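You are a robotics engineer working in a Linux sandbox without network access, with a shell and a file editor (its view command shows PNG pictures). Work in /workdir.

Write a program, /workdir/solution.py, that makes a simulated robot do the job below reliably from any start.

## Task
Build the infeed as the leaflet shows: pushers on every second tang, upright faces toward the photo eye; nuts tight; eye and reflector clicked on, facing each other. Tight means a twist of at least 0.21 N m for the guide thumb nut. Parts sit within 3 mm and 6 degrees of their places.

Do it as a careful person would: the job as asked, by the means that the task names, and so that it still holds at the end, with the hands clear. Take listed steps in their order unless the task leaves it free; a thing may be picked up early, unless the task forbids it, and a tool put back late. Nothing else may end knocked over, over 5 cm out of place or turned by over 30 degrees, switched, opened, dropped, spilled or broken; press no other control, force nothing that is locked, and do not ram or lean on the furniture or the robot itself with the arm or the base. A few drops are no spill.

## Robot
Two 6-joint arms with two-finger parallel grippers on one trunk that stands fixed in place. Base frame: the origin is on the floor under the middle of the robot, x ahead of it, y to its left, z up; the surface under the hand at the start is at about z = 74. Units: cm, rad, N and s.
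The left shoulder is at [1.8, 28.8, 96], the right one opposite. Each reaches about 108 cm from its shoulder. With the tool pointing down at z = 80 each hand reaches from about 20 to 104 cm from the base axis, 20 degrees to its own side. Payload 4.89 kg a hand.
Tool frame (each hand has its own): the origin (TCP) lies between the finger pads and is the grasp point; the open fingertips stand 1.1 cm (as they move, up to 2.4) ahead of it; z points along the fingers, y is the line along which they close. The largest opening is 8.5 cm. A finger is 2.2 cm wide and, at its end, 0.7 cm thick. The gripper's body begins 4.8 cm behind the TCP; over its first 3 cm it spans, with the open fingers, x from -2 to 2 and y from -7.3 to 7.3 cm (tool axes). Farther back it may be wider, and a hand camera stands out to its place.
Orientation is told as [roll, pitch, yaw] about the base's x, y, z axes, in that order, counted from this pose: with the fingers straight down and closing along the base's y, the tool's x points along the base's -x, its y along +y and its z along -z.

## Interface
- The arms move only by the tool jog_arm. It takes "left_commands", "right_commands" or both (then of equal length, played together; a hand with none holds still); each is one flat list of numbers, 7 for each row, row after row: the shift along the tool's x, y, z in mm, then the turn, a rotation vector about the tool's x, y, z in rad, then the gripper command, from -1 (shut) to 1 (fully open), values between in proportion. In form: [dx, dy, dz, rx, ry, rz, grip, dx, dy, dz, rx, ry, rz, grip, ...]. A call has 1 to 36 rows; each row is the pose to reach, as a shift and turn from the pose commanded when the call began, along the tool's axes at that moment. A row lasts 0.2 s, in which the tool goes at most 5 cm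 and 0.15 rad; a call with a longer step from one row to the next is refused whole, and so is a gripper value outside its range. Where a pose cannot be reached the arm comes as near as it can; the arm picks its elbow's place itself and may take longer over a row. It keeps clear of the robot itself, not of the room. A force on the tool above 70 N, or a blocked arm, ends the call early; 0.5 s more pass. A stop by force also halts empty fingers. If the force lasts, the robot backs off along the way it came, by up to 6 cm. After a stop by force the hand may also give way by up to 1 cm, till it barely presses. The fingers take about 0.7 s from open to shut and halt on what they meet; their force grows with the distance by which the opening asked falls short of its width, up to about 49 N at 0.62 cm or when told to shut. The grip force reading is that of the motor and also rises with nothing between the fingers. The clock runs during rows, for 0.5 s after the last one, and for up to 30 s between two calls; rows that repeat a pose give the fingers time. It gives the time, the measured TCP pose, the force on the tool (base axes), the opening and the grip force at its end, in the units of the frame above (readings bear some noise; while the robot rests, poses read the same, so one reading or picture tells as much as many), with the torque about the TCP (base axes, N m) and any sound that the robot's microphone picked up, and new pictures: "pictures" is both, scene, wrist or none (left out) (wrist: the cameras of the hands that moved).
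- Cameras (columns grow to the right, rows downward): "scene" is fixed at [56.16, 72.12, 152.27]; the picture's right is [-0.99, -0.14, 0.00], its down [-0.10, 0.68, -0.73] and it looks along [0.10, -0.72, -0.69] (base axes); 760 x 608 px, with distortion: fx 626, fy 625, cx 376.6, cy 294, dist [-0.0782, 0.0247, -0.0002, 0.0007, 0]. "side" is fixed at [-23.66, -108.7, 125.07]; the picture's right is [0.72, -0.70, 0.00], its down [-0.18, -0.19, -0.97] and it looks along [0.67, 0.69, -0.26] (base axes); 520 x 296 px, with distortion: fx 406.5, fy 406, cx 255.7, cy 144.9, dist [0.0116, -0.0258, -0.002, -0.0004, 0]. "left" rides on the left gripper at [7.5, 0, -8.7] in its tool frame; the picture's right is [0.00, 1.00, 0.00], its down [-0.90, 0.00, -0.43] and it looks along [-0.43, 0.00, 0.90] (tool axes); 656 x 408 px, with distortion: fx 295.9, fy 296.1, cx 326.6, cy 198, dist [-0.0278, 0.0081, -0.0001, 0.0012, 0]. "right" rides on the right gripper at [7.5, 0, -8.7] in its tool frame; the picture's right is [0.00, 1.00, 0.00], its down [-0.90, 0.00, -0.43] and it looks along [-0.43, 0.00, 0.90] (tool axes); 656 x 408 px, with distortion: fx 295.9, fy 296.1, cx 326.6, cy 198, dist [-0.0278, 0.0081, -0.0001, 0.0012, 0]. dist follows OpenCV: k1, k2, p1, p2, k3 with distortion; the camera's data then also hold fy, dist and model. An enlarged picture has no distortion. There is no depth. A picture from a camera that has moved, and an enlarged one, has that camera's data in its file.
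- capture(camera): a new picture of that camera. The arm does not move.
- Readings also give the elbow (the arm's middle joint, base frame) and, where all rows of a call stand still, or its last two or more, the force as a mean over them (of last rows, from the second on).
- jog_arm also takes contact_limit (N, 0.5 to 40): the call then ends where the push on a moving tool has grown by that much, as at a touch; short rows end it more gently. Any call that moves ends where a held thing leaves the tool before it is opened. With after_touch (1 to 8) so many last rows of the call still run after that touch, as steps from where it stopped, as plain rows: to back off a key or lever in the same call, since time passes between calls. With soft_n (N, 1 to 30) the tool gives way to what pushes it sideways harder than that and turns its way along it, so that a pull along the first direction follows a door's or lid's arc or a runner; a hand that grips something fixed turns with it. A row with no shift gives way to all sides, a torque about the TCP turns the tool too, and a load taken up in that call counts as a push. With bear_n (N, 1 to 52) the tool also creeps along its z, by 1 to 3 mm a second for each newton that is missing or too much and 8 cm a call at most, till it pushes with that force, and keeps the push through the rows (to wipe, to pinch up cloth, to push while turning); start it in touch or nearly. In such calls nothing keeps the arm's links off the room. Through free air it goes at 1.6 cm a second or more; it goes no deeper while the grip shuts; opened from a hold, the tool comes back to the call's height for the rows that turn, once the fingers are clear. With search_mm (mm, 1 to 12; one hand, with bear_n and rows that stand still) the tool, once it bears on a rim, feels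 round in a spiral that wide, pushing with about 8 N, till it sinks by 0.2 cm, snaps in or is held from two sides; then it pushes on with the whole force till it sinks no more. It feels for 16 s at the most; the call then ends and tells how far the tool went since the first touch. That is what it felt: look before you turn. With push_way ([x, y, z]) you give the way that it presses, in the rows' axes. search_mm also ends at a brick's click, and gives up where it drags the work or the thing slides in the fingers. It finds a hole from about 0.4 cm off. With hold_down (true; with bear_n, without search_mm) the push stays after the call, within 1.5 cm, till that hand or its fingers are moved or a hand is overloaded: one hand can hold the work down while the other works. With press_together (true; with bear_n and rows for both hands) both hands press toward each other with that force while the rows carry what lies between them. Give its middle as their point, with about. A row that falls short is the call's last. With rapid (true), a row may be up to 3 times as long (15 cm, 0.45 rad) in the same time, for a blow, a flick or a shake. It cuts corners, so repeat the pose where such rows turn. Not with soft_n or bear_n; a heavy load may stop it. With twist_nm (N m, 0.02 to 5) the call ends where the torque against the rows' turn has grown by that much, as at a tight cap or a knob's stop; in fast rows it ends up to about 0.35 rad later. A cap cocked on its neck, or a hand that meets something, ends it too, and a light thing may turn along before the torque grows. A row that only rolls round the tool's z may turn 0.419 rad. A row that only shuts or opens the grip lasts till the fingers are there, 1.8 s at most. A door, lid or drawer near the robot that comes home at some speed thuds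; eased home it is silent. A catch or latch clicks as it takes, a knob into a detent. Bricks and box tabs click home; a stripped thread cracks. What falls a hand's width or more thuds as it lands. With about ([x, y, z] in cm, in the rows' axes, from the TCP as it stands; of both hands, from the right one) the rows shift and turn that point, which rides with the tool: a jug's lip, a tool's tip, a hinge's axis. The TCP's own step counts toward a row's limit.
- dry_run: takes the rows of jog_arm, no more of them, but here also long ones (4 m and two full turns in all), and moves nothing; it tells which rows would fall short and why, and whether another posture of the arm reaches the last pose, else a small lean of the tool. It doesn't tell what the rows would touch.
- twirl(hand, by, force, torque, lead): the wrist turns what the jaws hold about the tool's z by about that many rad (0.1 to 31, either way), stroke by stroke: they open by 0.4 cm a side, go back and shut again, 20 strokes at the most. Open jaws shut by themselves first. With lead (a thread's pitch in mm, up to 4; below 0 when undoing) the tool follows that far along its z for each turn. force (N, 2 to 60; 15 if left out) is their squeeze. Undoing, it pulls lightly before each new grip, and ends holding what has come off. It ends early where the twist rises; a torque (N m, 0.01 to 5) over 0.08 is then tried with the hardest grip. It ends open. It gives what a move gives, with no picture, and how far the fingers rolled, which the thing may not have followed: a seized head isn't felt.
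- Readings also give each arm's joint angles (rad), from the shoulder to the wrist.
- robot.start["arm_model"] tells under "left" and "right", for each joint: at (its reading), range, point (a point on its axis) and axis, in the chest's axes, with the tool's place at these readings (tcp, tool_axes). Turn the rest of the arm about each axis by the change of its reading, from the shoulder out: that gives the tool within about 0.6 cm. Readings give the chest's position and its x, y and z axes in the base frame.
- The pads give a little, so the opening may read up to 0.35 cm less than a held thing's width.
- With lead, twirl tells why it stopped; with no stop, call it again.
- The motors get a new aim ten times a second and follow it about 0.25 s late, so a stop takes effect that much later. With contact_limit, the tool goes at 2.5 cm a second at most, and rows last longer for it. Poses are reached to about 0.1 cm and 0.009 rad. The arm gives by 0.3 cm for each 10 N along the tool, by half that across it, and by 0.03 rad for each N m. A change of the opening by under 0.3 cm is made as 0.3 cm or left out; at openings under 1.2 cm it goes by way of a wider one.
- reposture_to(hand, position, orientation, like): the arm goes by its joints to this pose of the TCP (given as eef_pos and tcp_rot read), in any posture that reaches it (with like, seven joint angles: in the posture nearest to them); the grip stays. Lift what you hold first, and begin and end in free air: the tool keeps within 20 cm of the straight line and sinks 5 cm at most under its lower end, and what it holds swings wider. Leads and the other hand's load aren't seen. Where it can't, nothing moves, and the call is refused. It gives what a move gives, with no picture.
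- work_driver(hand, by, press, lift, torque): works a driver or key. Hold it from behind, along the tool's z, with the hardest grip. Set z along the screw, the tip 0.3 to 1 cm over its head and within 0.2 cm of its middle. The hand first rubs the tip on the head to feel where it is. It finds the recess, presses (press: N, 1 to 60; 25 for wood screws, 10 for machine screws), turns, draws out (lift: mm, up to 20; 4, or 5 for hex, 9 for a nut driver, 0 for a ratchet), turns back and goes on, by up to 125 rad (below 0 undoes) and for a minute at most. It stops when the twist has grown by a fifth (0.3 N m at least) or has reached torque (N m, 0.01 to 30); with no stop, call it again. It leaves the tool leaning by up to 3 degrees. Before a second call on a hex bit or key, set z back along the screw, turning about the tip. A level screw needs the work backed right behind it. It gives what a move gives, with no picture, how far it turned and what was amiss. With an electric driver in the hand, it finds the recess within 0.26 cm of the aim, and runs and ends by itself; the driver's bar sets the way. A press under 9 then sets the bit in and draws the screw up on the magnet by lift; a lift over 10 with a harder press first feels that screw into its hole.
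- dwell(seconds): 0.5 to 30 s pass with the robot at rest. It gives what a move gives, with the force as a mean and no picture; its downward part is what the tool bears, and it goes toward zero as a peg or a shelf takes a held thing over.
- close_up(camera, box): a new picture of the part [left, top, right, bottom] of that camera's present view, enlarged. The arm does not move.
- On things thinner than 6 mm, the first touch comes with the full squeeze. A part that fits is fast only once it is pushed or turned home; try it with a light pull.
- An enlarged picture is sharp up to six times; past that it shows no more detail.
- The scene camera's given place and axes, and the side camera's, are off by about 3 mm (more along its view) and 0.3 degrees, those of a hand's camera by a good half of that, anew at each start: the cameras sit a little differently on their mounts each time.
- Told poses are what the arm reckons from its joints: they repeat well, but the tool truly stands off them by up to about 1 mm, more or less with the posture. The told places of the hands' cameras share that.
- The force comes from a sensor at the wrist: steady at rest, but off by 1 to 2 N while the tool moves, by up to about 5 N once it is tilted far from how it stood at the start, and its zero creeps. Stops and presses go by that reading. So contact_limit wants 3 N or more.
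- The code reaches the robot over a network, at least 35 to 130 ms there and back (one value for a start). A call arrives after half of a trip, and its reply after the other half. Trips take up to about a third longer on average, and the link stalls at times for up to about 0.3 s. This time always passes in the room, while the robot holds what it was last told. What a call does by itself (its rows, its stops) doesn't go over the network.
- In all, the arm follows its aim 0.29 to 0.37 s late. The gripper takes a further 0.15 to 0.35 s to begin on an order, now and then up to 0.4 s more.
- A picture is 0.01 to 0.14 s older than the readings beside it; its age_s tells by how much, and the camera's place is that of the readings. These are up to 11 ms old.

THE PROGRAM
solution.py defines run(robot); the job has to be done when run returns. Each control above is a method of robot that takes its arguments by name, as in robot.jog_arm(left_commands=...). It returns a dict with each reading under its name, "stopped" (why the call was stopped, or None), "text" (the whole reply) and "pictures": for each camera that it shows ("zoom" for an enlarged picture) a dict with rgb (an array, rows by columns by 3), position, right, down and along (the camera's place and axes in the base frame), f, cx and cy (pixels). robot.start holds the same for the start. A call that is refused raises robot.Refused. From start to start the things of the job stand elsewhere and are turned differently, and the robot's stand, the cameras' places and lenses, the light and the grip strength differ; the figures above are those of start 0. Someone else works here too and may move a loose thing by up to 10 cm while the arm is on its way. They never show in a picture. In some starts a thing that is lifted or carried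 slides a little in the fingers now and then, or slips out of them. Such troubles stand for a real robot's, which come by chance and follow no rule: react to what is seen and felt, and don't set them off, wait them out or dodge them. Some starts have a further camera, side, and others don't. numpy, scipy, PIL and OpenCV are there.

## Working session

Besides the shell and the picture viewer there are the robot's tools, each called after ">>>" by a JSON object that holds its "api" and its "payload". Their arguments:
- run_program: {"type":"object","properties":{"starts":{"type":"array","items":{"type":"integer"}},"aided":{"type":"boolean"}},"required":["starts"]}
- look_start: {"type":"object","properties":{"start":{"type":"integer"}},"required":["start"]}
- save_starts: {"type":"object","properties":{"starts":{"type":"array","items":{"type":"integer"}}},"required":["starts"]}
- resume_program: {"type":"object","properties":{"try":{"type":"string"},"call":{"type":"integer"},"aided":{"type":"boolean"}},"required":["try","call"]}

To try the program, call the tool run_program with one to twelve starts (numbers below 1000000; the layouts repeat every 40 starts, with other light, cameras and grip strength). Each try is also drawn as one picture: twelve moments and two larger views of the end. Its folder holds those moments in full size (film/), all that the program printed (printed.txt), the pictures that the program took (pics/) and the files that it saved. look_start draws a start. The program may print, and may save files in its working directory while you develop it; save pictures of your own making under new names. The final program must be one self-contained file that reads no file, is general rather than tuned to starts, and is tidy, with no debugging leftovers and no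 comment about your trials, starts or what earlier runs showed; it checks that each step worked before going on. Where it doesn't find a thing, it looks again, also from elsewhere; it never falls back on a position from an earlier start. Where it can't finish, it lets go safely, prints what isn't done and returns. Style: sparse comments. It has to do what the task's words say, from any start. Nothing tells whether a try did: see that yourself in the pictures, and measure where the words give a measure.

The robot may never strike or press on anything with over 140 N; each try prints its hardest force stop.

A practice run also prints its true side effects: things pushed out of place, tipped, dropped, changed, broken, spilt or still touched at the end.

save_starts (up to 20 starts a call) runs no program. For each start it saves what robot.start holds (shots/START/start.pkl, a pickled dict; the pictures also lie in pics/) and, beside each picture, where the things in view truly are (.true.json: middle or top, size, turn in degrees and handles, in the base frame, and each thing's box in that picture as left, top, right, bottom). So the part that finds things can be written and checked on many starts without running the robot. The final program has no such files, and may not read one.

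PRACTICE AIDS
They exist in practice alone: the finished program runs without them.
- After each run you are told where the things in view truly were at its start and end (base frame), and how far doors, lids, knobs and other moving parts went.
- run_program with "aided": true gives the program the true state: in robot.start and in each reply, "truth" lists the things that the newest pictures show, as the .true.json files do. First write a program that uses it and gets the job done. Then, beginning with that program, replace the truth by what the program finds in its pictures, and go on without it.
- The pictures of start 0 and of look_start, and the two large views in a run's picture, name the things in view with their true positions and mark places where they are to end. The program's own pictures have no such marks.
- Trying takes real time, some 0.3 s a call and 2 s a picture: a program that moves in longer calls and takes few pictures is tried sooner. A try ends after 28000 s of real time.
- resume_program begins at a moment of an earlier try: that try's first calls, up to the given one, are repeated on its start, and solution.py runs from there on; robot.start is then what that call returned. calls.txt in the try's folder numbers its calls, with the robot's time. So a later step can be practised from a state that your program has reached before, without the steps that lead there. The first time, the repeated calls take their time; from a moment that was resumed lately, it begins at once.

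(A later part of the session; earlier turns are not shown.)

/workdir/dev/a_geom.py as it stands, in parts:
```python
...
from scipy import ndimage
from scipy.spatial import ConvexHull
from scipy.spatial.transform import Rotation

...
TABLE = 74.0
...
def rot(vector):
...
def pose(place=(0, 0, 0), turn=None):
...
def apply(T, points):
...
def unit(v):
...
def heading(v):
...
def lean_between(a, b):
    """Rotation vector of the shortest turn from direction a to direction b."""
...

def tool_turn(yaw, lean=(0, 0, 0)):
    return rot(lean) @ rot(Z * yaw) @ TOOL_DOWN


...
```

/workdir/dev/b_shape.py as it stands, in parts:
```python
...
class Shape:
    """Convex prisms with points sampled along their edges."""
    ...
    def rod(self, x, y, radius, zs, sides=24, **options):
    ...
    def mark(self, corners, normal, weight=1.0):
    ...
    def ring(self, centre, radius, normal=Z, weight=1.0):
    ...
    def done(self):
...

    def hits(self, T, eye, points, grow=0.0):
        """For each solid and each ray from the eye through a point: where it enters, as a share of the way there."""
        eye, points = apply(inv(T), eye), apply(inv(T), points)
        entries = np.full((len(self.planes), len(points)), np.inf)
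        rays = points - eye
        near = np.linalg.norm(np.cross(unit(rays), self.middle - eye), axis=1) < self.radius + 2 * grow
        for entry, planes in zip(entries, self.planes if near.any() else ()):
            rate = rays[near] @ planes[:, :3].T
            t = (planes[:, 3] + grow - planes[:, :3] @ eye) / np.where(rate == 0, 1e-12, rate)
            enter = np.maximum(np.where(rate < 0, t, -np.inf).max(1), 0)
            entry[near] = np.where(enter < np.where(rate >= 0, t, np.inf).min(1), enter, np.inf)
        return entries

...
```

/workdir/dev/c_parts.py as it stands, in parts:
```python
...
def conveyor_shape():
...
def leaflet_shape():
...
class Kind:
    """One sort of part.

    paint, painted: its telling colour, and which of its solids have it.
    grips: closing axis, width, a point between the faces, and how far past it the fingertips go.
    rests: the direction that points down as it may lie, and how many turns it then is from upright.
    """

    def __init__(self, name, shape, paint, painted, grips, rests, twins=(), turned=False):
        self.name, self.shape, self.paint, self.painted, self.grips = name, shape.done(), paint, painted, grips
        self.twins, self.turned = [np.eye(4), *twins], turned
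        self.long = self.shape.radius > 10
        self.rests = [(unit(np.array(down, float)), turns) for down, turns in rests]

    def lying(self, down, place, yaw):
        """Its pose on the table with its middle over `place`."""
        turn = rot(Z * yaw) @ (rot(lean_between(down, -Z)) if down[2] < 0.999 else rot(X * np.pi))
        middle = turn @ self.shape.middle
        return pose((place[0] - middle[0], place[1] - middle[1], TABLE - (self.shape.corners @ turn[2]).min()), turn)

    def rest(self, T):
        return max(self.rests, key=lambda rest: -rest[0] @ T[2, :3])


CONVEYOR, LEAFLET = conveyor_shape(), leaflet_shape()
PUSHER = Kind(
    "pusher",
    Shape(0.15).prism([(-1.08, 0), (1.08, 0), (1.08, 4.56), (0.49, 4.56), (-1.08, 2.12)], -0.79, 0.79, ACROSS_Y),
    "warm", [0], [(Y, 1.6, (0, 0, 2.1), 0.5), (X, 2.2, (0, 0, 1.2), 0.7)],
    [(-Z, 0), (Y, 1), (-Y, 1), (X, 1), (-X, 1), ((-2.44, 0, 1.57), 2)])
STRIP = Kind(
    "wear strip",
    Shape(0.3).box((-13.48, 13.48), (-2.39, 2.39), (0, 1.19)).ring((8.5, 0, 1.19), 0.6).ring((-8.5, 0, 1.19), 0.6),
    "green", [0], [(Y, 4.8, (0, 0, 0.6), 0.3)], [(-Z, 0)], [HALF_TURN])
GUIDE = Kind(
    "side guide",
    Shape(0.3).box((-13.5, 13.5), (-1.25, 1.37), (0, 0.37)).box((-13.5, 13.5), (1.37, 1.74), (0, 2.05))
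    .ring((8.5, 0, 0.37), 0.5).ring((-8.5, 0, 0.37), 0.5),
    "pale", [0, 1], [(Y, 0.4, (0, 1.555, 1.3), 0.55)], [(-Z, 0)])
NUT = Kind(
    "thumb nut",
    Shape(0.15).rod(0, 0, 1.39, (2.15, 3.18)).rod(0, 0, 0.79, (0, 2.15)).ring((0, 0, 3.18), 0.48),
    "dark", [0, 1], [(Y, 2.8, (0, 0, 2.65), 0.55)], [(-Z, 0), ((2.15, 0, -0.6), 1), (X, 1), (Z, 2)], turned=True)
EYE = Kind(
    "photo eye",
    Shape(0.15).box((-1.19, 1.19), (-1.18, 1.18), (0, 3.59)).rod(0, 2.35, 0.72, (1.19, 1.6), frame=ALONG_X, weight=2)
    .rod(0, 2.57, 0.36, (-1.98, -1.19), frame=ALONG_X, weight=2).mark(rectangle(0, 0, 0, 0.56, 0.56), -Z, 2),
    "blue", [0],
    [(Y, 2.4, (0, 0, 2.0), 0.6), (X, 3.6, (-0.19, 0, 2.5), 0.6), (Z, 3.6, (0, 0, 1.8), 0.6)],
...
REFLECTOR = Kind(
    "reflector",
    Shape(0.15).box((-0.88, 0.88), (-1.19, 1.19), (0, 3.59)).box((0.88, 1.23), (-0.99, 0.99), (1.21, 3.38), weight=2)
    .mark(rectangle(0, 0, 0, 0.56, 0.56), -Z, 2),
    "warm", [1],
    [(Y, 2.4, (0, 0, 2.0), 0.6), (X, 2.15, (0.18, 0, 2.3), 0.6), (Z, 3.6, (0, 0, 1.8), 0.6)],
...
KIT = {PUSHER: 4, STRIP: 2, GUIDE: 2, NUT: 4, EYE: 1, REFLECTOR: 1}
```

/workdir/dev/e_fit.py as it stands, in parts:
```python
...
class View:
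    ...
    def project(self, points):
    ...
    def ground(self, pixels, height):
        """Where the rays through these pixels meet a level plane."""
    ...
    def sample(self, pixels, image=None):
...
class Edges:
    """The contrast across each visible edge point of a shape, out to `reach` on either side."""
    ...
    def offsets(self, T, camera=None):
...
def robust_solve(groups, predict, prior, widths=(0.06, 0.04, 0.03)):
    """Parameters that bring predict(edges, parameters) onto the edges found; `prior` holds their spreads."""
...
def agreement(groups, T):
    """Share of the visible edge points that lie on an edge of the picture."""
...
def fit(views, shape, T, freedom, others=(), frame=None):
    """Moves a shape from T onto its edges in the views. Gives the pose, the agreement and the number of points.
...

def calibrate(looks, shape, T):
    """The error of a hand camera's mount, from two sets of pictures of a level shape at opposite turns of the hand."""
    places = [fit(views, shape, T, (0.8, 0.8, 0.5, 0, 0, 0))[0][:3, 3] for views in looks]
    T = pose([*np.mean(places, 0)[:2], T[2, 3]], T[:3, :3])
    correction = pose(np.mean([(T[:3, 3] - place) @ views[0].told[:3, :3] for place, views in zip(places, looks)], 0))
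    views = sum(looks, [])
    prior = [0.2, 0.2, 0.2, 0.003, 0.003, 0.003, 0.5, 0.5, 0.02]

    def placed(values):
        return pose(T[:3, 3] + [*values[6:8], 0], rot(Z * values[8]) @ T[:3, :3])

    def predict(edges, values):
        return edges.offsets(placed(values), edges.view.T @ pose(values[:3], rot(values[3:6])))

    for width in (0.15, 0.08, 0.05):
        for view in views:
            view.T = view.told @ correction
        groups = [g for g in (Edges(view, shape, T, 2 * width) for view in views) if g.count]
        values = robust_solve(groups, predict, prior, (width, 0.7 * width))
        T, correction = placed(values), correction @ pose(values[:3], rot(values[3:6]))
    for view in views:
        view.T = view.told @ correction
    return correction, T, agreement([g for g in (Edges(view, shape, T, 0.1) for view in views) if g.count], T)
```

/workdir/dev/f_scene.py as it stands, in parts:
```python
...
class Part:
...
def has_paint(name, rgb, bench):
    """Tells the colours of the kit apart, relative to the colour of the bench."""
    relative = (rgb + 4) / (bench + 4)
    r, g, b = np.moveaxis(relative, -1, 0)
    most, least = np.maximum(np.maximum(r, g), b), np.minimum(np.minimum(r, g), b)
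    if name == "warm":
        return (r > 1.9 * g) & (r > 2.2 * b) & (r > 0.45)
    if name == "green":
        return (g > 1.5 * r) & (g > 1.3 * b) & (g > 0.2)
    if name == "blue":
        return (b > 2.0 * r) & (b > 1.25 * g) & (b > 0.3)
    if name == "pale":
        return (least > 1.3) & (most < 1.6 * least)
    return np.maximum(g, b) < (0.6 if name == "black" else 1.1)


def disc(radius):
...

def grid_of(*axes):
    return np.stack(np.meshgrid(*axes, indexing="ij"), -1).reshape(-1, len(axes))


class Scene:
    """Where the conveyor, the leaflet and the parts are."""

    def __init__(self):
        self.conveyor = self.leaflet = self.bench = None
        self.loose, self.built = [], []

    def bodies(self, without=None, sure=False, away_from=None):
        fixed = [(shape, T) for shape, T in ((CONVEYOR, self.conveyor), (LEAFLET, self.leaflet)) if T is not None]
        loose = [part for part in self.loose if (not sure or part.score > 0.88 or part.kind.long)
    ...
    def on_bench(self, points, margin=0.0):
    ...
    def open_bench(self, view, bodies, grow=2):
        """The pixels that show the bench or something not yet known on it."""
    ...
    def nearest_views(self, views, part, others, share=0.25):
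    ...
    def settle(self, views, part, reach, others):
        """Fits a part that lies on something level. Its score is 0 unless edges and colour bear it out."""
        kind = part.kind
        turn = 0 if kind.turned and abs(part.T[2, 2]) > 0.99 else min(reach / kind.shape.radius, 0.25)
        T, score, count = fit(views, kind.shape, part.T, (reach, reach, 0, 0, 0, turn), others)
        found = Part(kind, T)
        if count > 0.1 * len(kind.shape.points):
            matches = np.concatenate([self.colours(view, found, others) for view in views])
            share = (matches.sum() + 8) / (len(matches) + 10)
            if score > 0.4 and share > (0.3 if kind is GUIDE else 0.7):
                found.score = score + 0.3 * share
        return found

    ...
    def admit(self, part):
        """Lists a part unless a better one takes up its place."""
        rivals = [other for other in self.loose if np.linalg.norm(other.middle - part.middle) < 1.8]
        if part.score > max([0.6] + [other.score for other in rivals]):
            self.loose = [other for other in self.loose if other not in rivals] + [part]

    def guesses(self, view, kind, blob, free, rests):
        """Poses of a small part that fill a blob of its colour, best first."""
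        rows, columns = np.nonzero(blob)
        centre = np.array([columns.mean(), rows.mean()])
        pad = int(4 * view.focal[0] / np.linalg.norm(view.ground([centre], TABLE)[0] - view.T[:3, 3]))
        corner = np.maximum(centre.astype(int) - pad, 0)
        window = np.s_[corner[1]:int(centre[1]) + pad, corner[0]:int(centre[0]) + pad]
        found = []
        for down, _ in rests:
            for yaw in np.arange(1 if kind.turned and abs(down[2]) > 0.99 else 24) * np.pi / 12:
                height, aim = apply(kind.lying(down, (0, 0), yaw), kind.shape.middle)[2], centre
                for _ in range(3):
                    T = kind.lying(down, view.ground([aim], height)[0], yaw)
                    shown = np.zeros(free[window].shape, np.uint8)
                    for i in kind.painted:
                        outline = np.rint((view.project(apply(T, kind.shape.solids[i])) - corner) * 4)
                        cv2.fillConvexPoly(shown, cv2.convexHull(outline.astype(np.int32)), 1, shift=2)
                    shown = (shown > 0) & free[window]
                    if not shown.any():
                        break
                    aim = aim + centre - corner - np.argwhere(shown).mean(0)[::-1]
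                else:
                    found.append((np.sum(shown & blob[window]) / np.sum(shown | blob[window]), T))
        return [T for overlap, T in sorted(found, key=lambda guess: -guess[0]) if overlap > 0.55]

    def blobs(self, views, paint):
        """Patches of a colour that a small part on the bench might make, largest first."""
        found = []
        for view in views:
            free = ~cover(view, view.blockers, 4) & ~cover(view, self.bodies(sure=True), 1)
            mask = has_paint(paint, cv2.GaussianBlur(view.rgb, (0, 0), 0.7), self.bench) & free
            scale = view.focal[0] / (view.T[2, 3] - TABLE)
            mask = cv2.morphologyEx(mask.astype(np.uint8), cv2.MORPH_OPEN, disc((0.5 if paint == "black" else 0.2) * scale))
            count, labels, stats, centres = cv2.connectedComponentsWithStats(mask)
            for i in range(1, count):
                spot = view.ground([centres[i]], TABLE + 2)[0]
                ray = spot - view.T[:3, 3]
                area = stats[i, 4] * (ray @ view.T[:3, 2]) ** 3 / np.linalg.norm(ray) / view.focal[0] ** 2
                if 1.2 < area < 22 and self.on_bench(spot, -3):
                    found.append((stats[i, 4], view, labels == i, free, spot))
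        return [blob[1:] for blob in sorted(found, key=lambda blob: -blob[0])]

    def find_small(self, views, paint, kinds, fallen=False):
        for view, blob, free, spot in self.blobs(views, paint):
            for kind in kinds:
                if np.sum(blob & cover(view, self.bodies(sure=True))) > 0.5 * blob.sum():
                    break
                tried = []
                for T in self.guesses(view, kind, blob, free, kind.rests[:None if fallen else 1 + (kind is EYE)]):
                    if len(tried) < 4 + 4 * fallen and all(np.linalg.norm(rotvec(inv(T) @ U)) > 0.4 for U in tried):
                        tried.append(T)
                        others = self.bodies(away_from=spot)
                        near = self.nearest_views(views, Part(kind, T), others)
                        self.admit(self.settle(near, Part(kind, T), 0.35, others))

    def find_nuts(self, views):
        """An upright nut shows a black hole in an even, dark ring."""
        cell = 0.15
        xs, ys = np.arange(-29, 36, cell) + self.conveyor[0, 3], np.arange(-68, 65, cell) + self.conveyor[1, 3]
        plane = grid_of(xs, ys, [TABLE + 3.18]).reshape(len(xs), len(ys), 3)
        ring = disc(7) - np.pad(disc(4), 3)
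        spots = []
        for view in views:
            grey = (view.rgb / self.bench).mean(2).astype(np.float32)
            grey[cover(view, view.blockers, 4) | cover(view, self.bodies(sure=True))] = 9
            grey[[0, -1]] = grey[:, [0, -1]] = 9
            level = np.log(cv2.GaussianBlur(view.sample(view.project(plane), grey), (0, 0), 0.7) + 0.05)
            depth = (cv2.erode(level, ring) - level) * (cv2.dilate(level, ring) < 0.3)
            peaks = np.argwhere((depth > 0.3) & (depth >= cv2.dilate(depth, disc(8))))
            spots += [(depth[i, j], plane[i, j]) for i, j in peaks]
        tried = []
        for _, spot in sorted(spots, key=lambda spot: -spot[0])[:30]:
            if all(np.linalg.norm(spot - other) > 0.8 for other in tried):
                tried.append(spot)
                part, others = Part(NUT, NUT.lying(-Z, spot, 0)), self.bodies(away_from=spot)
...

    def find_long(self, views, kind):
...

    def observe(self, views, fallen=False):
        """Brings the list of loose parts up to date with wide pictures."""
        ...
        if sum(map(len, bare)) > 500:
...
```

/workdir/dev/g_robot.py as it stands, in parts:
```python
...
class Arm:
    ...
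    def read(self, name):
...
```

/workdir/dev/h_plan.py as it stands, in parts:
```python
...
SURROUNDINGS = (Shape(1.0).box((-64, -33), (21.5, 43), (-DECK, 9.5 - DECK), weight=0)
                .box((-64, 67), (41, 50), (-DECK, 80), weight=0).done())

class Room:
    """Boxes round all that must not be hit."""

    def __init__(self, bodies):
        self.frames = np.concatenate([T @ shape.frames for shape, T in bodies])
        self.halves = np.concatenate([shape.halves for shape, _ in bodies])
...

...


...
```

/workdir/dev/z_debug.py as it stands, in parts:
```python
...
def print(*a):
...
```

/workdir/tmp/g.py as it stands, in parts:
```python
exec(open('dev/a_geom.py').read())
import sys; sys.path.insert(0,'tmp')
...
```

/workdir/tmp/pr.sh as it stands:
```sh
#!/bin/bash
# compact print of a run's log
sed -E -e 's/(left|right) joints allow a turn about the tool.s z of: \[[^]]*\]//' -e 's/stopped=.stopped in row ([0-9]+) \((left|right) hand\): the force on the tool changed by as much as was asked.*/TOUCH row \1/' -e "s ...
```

```bash
cd /workdir && for s in 1 2 27 7 16; do echo == $s; tmp/pr.sh 012_start$s | awk '/MOVE thumb/{p=1} /MOVE (photo|refl|push|wear|side)/{p=0} p' | grep -E "twirl|LEFT|TOUCH|bear_n|check_place" | sed -E 's/.*twirl.*tcp \[[^]]* ([0-9.]+) *\] F.*rolled: ([0-9.]+) \| strokes: ([0-9]+)(.{0,25}).*/tw \1 \2 \3\4/; s/.*check_place.*d\[(.*)\] r.*s([0-9.]+).*/CHK \1 \2\n/; s/.*jog_arm.*tcp \[[^]]* ([0-9.]+) *\] F (\[[^]]*\]).*/touch \1 \2/' | tr '\n' ';' | sed 's/;;/\n/g; s/  */ /g'; done
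```

```text
== 1
touch 85.26 [-0.6 -0.4 1.6];LEFT 0.93;tw 84.77 19.373 7;tw 84.53 15.708 6;tw 84.46 2.339 3 | stopped: the twist at ;LEFT 0.12;CHK 0.04 -0.01 0.07 0.75
touch 85.33 [-0.7 -0.8 1.1];LEFT 0.90;tw 85.02 19.548 7;tw 84.65 15.708 6;tw 84.6 2.339 3 | stopped: the twist at ;LEFT 0.17;CHK 0.04 -0.04 0. 0.77
touch 85.33 [-1.4 -0.8 1.8];LEFT 0.91;tw 84.93 20.944 7;tw 84.65 15.708 6;tw 84.61 4.206 5 | stopped: the twist at ;LEFT 0.19;CHK -0.07 0.04 -0.03 0.78
touch 85.33 [0.3 0.4 0.6];LEFT 0.92;tw 85.02 18.5 7;tw 84.82 15.708 6;tw 84.75 3.508 4 | stopped: the twist at ;LEFT 0.34;CHK 0.09 0.03 -0.01 0.78
== 2
touch 85.34 [-0.2 -0.5 1.2];LEFT 0.87;tw 85.09 20.595 7;tw 84.82 15.708 6;tw 84.82 1.484 3 | stopped: the twist at ;LEFT 0.34;CHK 0.07 -0.02 0.02 0.80
touch 85.38 [ 0.1 -0.2 0.9];LEFT 0.92;tw 85.11 16.93 6;tw 84.88 15.708 6;tw 84.83 4.974 4 | stopped: the twist at ;LEFT 0.37;CHK 0.09 -0.09 -0.11 0.70
touch 85.35 [-0.2 -0.9 2.5];LEFT 0.90;tw 85.13 18.85 7;tw 84.82 15.708 6;tw 84.75 2.251 3 | stopped: the twist at ;LEFT 0.30;CHK -0.01 -0.11 -0.06 0.70
touch 85.44 [-3.4 0.8 0.1];LEFT 0.98;tw 85.11 19.024 7;tw 84.92 15.708 6;tw 84.92 2.234 3 | stopped: the twist at ;LEFT 0.46;CHK 0.05 -0.06 -0.08 0.79
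== 27
touch 85.25 [0.8 1.1 1.2];LEFT 0.95;tw 84.96 16.93 6;tw 84.69 15.708 6;tw 84.55 4.904 5 | stopped: the twist at ;LEFT 0.21;CHK 0.07 -0.03 -0.06 0.80
touch 85.35 [0.1 0.7 1.2];LEFT 0.94;tw 85.04 20.769 7;tw 84.65 15.708 6;tw 84.62 1.431 3 | stopped: the twist at ;LEFT 0.21;CHK 0.08 -0.05 -0.06 0.80
touch 85.33 [-0.1 1.2 0.5];LEFT 0.84;tw 85.25 16.232 6;tw 85.1 15.708 6;tw 85.01 5.341 4 | stopped: the twist at ;LEFT 0.52;CHK 0.07 -0.08 -0.1 0.81
touch 85.26 [0.1 1.2 0.6];LEFT 0.86;tw 85.34 21.118 7;tw 85.14 15.882 6;tw 85.14 0.506 2 | stopped: the twist at ;LEFT 0.74;CHK 0.02 0.06 -0.01 0.80
== 7
touch 85.3 [-0.8 -0.6 0.6];LEFT 0.89;tw 84.97 20.944 7;tw 84.79 15.708 6;tw 84.85 0.646 2 | stopped: the twist at ;LEFT 0.43;CHK -0.01 0.08 -0.04 0.75
touch 78.51 [ 0.6 -0.6 0.6];touch 85.32 [ 0.4 -1.2 0.6];LEFT 0.88;tw 85. 16.232 6;tw 84.77 15.708 6;tw 84.62 5.271 4 | stopped: the twist at ;LEFT 0.18;CHK 0.08 0.04 0.04 0.79
touch 85.33 [-0.2 -0.8 1.2];LEFT 0.85;tw 84.99 19.548 7;tw 84.61 15.708 6;tw 84.52 2.391 3 | stopped: the twist at ;LEFT 0.04;CHK 0.03 0.06 0.1 0.78
touch 85.59 [-0.8 -0.5 0.6];LEFT 0.83;tw 85.21 17.802 7;tw 84.79 15.708 6;tw 84.73 3.997 4 | stopped: the twist at ;LEFT -0.02;CHK 0.03 0.05 0.01 0.79
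== 16
touch 85.24 [ 0.8 -0.1 1. ];LEFT 0.88;tw 85.1 16.057 6;tw 84.77 15.708 6;tw 84.67 5.358 4 | stopped: the twist at ;LEFT 0.27;CHK 0.01 -0.05 0.02 0.77
touch 85.34 [-0.3 0.3 0.7];LEFT 0.91;tw 85.09 17.802 7;tw 84.88 15.708 6;tw 84.88 4.014 4 | stopped: the twist at ;LEFT 0.45;CHK 0.04 0.06 -0.09 0.78
touch 85.36 [-0.6 0. 1.1];LEFT 0.98;tw 85.03 16.755 6;tw 84.77 15.708 6;tw 84.71 5.358 4 | stopped: the twist at ;LEFT 0.33;CHK 0.04 -0. 0.06 0.78
touch 85.32 [-0.9 0.9 0.6];LEFT 0.99;tw 84.75 18.151 7;tw 84.36 15.708 6;tw 84.28 4.014 4 | stopped: the twist at ;LEFT -0.04;CHK 0.04 0.05 -0.07 0.75
```

```bash
cd /workdir && grep -c "heard: snap" runs/012_start{1,2,7,10,16,27}/log.txt; grep -ho "heard: .*" runs/012_*/log.txt | sort | uniq -c; python -c "import threadpoolctl" ; python -c "import numpy,scipy,cv2,sys;print(numpy.__version__,scipy.__version__,cv2.__version__,sys.version)"; python tmp/logv.py 012_start10 4 0.6 125r 127r 129r 131r 134r 142r 145r 148r
```

```text
runs/012_start1/log.txt:2
runs/012_start2/log.txt:2
runs/012_start7/log.txt:2
runs/012_start10/log.txt:2
runs/012_start16/log.txt:2
runs/012_start27/log.txt:2
     12 heard: snap
      1 heard: thud | stopped in row 15 (right hand): the held thing left the tool; the commanded pose is now the measured one
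2.3.5 1.16.1 4.12.0 3.13.15 (main, Aug  5 2026, 12:25:43) [GCC 15.3.0]Traceback (most recent call last):
  File "<string>", line 1, in <module>
    import threadpoolctl
ModuleNotFoundError: No module named 'threadpoolctl'
```

View /workdir/tmp/a.png

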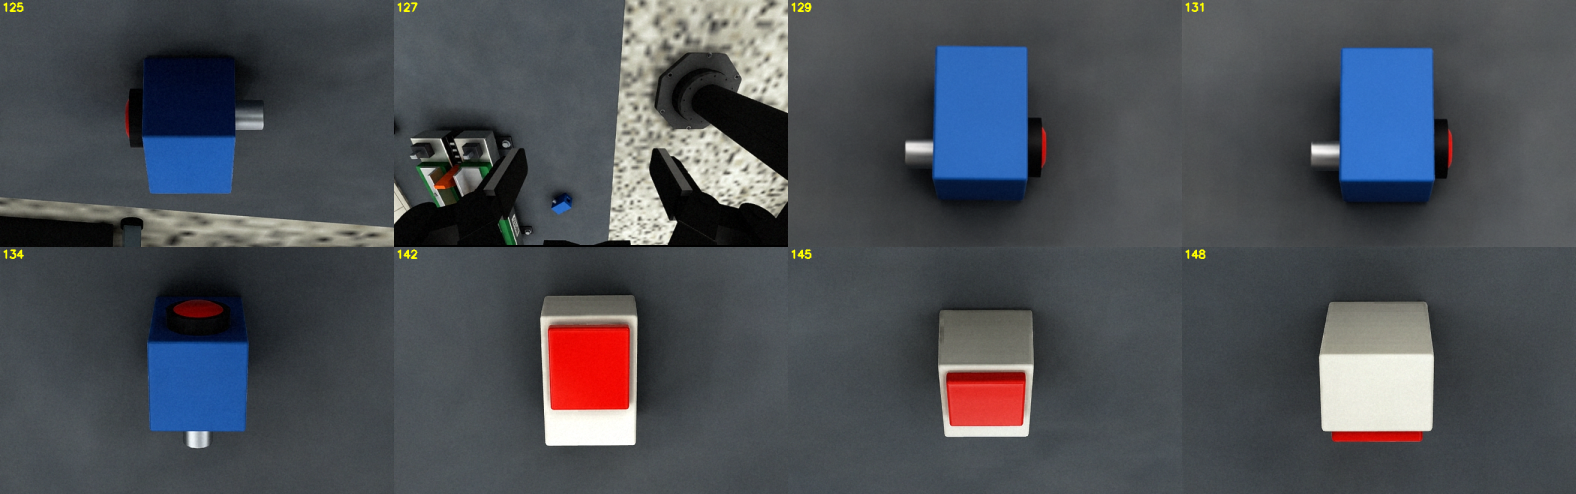

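```bash
cd /workdir && mkdir -p bak && cp -r dev bak/dev_012 && python - <<'E'
import re
def sub(f,a,b,n=1):
    s=open(f).read(); assert s.count(a)>=1,(f,a); open(f,'w').write(s.replace(a,b) if n==0 else s.replace(a,b,n))
sub('dev/a_geom.py',"from scipy.spatial import ConvexHull\n","")
sub('dev/a_geom.py','''def tool_turn(''','''def grid_of(*axes):
    return np.stack(np.meshgrid(*axes, indexing="ij"), -1).reshape(-1, len(axes))


def tool_turn(''')
sub('dev/f_scene.py','''def grid_of(*axes):
    return np.stack(np.meshgrid(*axes, indexing="ij"), -1).reshape(-1, len(axes))


''','')
sub('dev/b_shape.py','''    def hits(self''','''    def skin(self, solid, density):
        """Points spread evenly over the bare faces of one solid, each with its normal."""
        low, size = self.solids[solid].min(0) - 0.25, np.ptp(self.solids[solid], axis=0) + 0.5
        cloud = low + size * (np.arange(2 * density * size.prod())[:, None] * [0.8191725, 0.6710436, 0.5497005] % 1)
        rows = []
        for *normal, offset in self.planes[solid]:
            height = cloud @ normal - offset
            points = (cloud - np.outer(height, normal))[np.abs(height) < 0.25]
            depths = np.array([(points @ planes[:, :3].T - planes[:, 3]).max(1) for planes in self.planes])
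            rows += [[*point, *normal] for point in points[(depths[solid] < 1e-6) & (np.sum(depths < 1e-6, 0) == 1)]]
        return np.array(rows).reshape(-1, 6)

    def hits(self''')
c='dev/c_parts.py'
sub(c,"    paint, painted: its telling colour, and which of its solids have it.\n","    paints: the colours of its solids, the most telling one first.\n")
sub(c,'''    def __init__(self, name, shape, paint, painted, grips, rests, twins=(), turned=False):
        self.name, self.shape, self.paint, self.painted, self.grips = name, shape.done(), paint, painted, grips
''','''    def __init__(self, name, shape, paints, grips, rests, twins=(), turned=False):
        self.name, self.shape, self.paints, self.grips = name, shape.done(), paints, grips
        self.paint, self.painted = next(iter(paints.items()))
''')
sub(c,'"warm", [0], [(Y, 1.6','{"warm": [0]}, [(Y, 1.6')
sub(c,'"green", [0],','{"green": [0]},')
sub(c,'"pale", [0, 1],','{"pale": [0, 1]},')
sub(c,'''    Shape(0.15).rod(0, 0, 1.39, (2.15, 3.18)).rod(0, 0, 0.79, (0, 2.15)).ring((0, 0, 3.18), 0.48),
    "dark", [0, 1], [(Y, 2.8, (0, 0, 2.65), 0.55)], [(-Z, 0), ((2.15, 0, -0.6), 1), (X, 1), (Z, 2)], turned=True)''',
'''    Shape(0.15).rod(0, 0, 1.39, (2.11, 3.1), weight=0.5).rod(0, 0, 1.32, (3.1, 3.2), open_foot=True)
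    .rod(0, 0, 0.79, (0, 2.11)).ring((0, 0, 3.2), 0.48),
    {"dark": [0, 1], "brass": [2]}, [(Y, 2.8, (0, 0, 2.65), 0.55)],
    [(-Z, 0), ((2.11, 0, -0.6), 1), (X, 1), (Z, 2)], turned=True)''')
sub(c,'"blue", [0],','{"blue": [0]},')
sub(c,'"warm", [1],','{"warm": [1], "pale": [0]},')
sub(c,'''    def rest(self, T):
        return max(self.rests, key=lambda rest: -rest[0] @ T[2, :3])
''','''    def rest(self, T):
        return max(self.rests, key=lambda rest: -rest[0] @ T[2, :3])

    def plain(self, T):
        """Of the poses that look the same as T, the one for which the rests and grips are given."""
        if self.turned:
            return T @ pose(turn=rot(Z * heading(-T[2])))
        if self is STRIP and T[2, 2] < 0:
            return T @ pose(2 * self.shape.middle, rot(X * np.pi))
        return T

    def levelled(self, T):
        """The nearest pose in which it rests on the table."""
        turn = rot(lean_between(T[:3, :3] @ self.rest(T)[0], -Z)) @ T[:3, :3]
        place = apply(T, self.shape.middle) - turn @ self.shape.middle
        return pose((*place[:2], TABLE - (self.shape.corners @ turn[2]).min()), turn)
''')
sub('dev/e_fit.py','''def calibrate(looks''','''def polish(views, shape, T, others):
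    """As `fit`, but free in all six ways and from close to the mark."""
    def moved(T, twist):
        return T @ pose(shape.middle + twist[:3], rot(twist[3:])) @ pose(-shape.middle)

    for width in (0.16, 0.1, 0.06, 0.04):
        groups = [g for g in (Edges(view, shape, T, 2 * width, others) for view in views) if g.count]
        prior = 0.2 / np.r_[1, 1, 1, shape.levers]
        T = moved(T, robust_solve(groups, lambda g, twist: g.offsets(moved(T, twist)), prior, [width]))
    return T, agreement(groups, T), sum(g.count for g in groups)


def calibrate(looks''')
sub('dev/b_shape.py','''        self.frames = np''','''        self.levers = np.sqrt(self.radius ** 2 - np.ptp(self.corners, axis=0) ** 2 / 4)
        self.frames = np''')
f='dev/f_scene.py'
sub(f,'''    return np.maximum(g, b) < (0.6 if name == "black" else 1.1)''','''    if name == "brass":
        return (r > 2.2 * b) & (g > 1.5 * b) & (r > 1.05 * g) & (r < 2.1 * g) & (r > 0.45)
    return most < (0.6 if name == "black" else 1.1)''')
sub(f,'''class Scene:
''','''class Evidence:
    """What each pixel of a picture says for or against a part of one sort that is not yet accounted for."""

    def __init__(self, scene, view, kind):
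        self.view, self.eye, self.votes = view, view.T[:3, 3], {}
        rows, columns = np.arange(1, view.size[1], 3), np.arange(1, view.size[0], 3)
        ends = view.ground(grid_of(rows, columns)[:, ::-1], TABLE)
        bodies = view.blockers + scene.bodies(sure=True) + [(SURROUNDINGS, scene.conveyor)]
        entries = np.array([np.ones(len(ends))] + [shape.hits(T, self.eye, ends).min(0) for shape, T in bodies])

        def image(values):
            return cv2.resize(np.float32(values).reshape(len(rows), -1), view.size, interpolation=cv2.INTER_NEAREST)

        self.depth = cv2.erode(image(entries.min(0) * np.linalg.norm(ends - self.eye, axis=1)), disc(2))
        self.depth[[0, -1]] = self.depth[:, [0, -1]] = 0
        paints = {CONVEYOR: ("pale", "dark"), **{kind.shape: kind.paints for kind in KIT}}
        rgb = cv2.GaussianBlur(view.rgb, (0, 0), 0.7)
        own = np.any([has_paint(paint, rgb, scene.bench) for paint in kind.paints], 0)
        for paint in kind.paints:
            shows = np.array([False] + [paint in paints.get(shape, [paint]) for shape, _ in bodies])
            known = cv2.dilate(image(shows[entries.argmin(0)] | ~scene.on_bench(ends)), disc(4)) > 0
            found = has_paint("black" if paint == "dark" else paint, rgb, scene.bench)
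            weight = 0.5 if paint == "dark" else 1
            self.votes[paint] = np.float32(np.where(found, weight * ~known, np.where(own, -0.2, -1)))

    def patches(self, least, most):
        """The pixels of each coloured patch whose area lies between these, largest first."""
        view = self.view
        mask = np.any([votes == 1 for votes in self.votes.values()], 0)
        scale = view.focal[0] / (self.eye[2] - TABLE)
        labels, count = ndimage.label(cv2.morphologyEx(np.uint8(mask), cv2.MORPH_OPEN, disc(0.2 * scale)))
        patches = [np.argwhere(labels == i + 1)[:, ::-1] for i in range(count)]
        return sorted((pixels for pixels in patches if least < len(pixels) / scale ** 2 < most), key=len, reverse=True)

    def weigh(self, paint, points, normals):
        """The votes on the faces that these points of many poses turn to the camera."""
        sight = np.float32(self.eye) - points
        distance = np.linalg.norm(sight, axis=-1)
        pixels = self.view.project(points)
        shown = np.maximum(np.sum(sight * normals, -1), 0) / distance * (distance < self.view.sample(pixels, self.depth) + 0.2)
        return np.sum(shown * self.view.sample(pixels, self.votes[paint]), -1)


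def likely_poses(evidence, kind, pixels):
    """Poses in which a part explains a patch of the first picture and the other pictures too, best first."""
    shape, rng = kind.shape, np.random.default_rng(len(pixels))
    skins = {paint: np.vstack([shape.skin(i, 1.0 if kind.long else 4.0) for i in solids]) - [*shape.middle, 0, 0, 0]
             for paint, solids in kind.paints.items()}

    def merits(turns, middles):
        axes = np.swapaxes(turns.as_matrix(), 1, 2)
        middles[:, 2] = np.maximum(middles[:, 2], TABLE - (axes[:, :, 2] @ (shape.corners - shape.middle).T).min(1))
        return sum(e.weigh(paint, middles[:, None] + skin[:, :3] @ axes, skin[:, 3:] @ axes)
                   for paint, skin in skins.items() for e in evidence)

    count, climbers, tries = 3000, 48, 24
    a, b = (evidence[0].view.ground(rng.choice(pixels, count), TABLE + rng.uniform(0.5, 9, (count, 1))) for _ in "ab")
    turns, middles = Rotation.from_quat(rng.normal(size=(count, 4))), a
    if kind.long:
        way = unit((a - b) * [1, 1, 0.3])
        roll = rng.normal(0, rng.choice([0.3, 2], count))
        turns = Rotation.from_euler("xyz", np.c_[roll, -np.arcsin(way[:, 2]), heading(way.T)])
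        middles = (a + b) / 2 + way * rng.normal(0, 4, (count, 1))
    best = np.argsort(-merits(turns, middles))[:climbers]
    turns, middles = turns[best], middles[best]
    for spread in np.geomspace(1.5 if kind.long else 0.6, 0.07, 16):
        parent = np.repeat(np.arange(climbers), tries)
        steps = spread * rng.normal(size=(len(parent), 6)) * (np.arange(len(parent)) % tries > 0)[:, None]
        steps *= rng.random(steps.shape) < 0.6
        middles = middles[parent] + turns[parent].apply(steps[:, :3])
        turns = turns[parent] * Rotation.from_rotvec(steps[:, 3:] / shape.levers)
        merit = merits(turns, middles).reshape(climbers, tries)
        best = merit.argmax(1) + tries * np.arange(climbers)
        turns, middles = turns[best], middles[best]
    merit, poses = merit.max(1), []
    for i in np.argsort(-merit)[:np.sum(merit > max(0.7 * merit.max(), 3))]:
        T = kind.plain(pose(middles[i], turns[i].as_matrix()) @ pose(-shape.middle))
        if all(np.abs(apply(T - U, shape.corners)).max() > 0.6 for U in poses):
            poses.append(T)
    return poses


class Scene:
''')
sub(f,'''        T, score, count = fit(views, kind.shape, part.T, (reach, reach, 0, 0, 0, turn), others)
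        found = Part(kind, T)
''','''        return self.rated(views, kind, *fit(views, kind.shape, part.T, (reach, reach, 0, 0, 0, turn), others), others)

    def rated(self, views, kind, T, score, count, others):
        """The part as fitted. Its score is 0 unless edges and colour bear it out."""
        found = Part(kind, T)
''')
sub(f,'''        """Fits a part that lies on something level. Its score is 0 unless edges and colour bear it out."""''','''        """Fits a part by sliding and turning it where it lies."""''')
sub(f,'''    def guesses(self, view''','''    def locate(self, views, kind, pixels):
        """Lists the part that makes a patch in the first view, however it lies."""
        others = self.bodies(sure=True)
        found = [Part(kind, None)]
        for T in likely_poses([Evidence(self, view, kind) for view in views], kind, pixels)[:16]:
            T, score, count = polish(views, kind.shape, T, others)
            T, level = kind.plain(T), kind.levelled(kind.plain(T))
            if np.abs(apply(T - level, kind.shape.corners)).max() < 0.45:
                found.append(self.settle(views, Part(kind, level), 0.3, others))
            else:
                found.append(self.rated(views, kind, T, score - 0.04, count, others))
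        best = max(found, key=lambda part: part.score)
        if best.score > 0.8:
            self.admit(best)

    def guesses(self, view''')
sub(f,'''    def find_small(self, views, paint, kinds, fallen=False):''','''    def find_small(self, views, paint, kinds):''')
sub(f,"kind.rests[:None if fallen else 1 + (kind is EYE)]","kind.rests[:1 + (kind is EYE)]")
sub(f,"len(tried) < 4 + 4 * fallen and","len(tried) < 4 and")
sub(f,'disc((0.5 if paint == "black" else 0.2) * scale)','disc(0.2 * scale)')
sub(f,"[TABLE + 3.18]","[TABLE + 3.2]")
s=open(f).read(); i=s.index("    def observe(self")
s=s[:i]+'''    def review(self, views):
        """Refits the loose parts in sight, and forgets those that are not there."""
        bare = [view.rgb[self.open_bench(view, self.bodies())][::7] for view in views]
        if sum(map(len, bare)) > 500:
            self.bench = np.median(np.vstack(bare), 0)
        for part in list(self.loose):
            others = self.bodies(part)
            near = self.nearest_views(views, part, others, 0.7)
            if near:
                self.loose.remove(part)
                self.admit(self.settle(near, part, 0.4, others))

    def observe(self, views):
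        """Brings the list of loose parts up to date with wide pictures."""
        self.review(views)
        self.find_small(views, "blue", [EYE])
        self.find_small(views, "warm", [PUSHER, REFLECTOR])
        self.find_long(views, STRIP)
        self.find_long(views, GUIDE)
        self.find_nuts(views)


'''
open(f,'w').write(s)
sub(f,'''            self.loose = [other for other in self.loose if other not in rivals] + [part]
''','''            self.loose = [other for other in self.loose if other not in rivals] + [part]
            ranked = sorted((other for other in self.loose if other.kind is part.kind), key=lambda other: -other.score)
            for other in ranked[KIT[part.kind] - sum(other.kind is part.kind for other in self.built):]:
                self.loose.remove(other)
''')
sub(f,'"""Lists a part unless a better one takes up its place."""','"""Lists a part unless a better one takes up its place, or the kit has enough better ones."""')
# room shapes belong with the kit
h=open('dev/h_plan.py').read(); i=h.index("BENCH = "); j=h.index("\n\nclass Room")
blk=h[i:j]; open('dev/h_plan.py','w').write(h[:i]+h[j:])
sub(c,"CONVEYOR, LEAFLET = conveyor_shape(), leaflet_shape()\n","CONVEYOR, LEAFLET = conveyor_shape(), leaflet_shape()\n"+blk)
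E
sed -n 1,12p dev/h_plan.py; grep -n "BENCH =" -B2 -A5 dev/c_parts.py; cat tmp/det.py
```

```text
# ---------------------------------------------------------------- planning grasps

SAFE = TABLE + DECK + 6.2
STAGING_COST = 3.0


class Room:
    """Boxes round all that must not be hit."""

    def __init__(self, bodies):
        self.frames = np.concatenate([T @ shape.frames for shape, T in bodies])
        self.halves = np.concatenate([shape.halves for shape, _ in bodies])
110-
111-CONVEYOR, LEAFLET = conveyor_shape(), leaflet_shape()
112:BENCH = Shape(1.0).box((-63.3, 66.7), (-26.8, 43), (-DECK - 3, -DECK), weight=0).done()
113-SURROUNDINGS = (Shape(1.0).box((-64, -33), (21.5, 43), (-DECK, 9.5 - DECK), weight=0)
114-                .box((-64, 67), (41, 50), (-DECK, 80), weight=0).done())
115-PUSHER = Kind(
116-    "pusher",
117-    Shape(0.15).prism([(-1.08, 0), (1.08, 0), (1.08, 4.56), (0.49, 4.56), (-1.08, 2.12)], -0.79, 0.79, ACROSS_Y),
exec(open('/workdir/tmp/lib.py').read())
from tr import truth
for st in sys.argv[1:]:
    views,near,C=survey(st)
    sc=Scene(); sc.conveyor=C; t1=time.time()
    sc.find_leaflet(views); t2=time.time()
    print('start',st,' leaflet',sc.leaflet[:2,3],np.degrees(heading(sc.leaflet[:,0])).round(1))
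    views+=near
    sc.observe(views); t3=time.time()
    print(' times',round(t2-t1,1),round(t3-t2,1),'bench',sc.bench, ' '.join(f'{p.kind.name[-3:]}{p.score:.2f}' for p in sc.loose))
    for l in compare(sc,truth(int(st))): print('  ',l)
    tile([draw(v,sc.bodies()) for v in views[:9]],3,'tmp/a.png')
```

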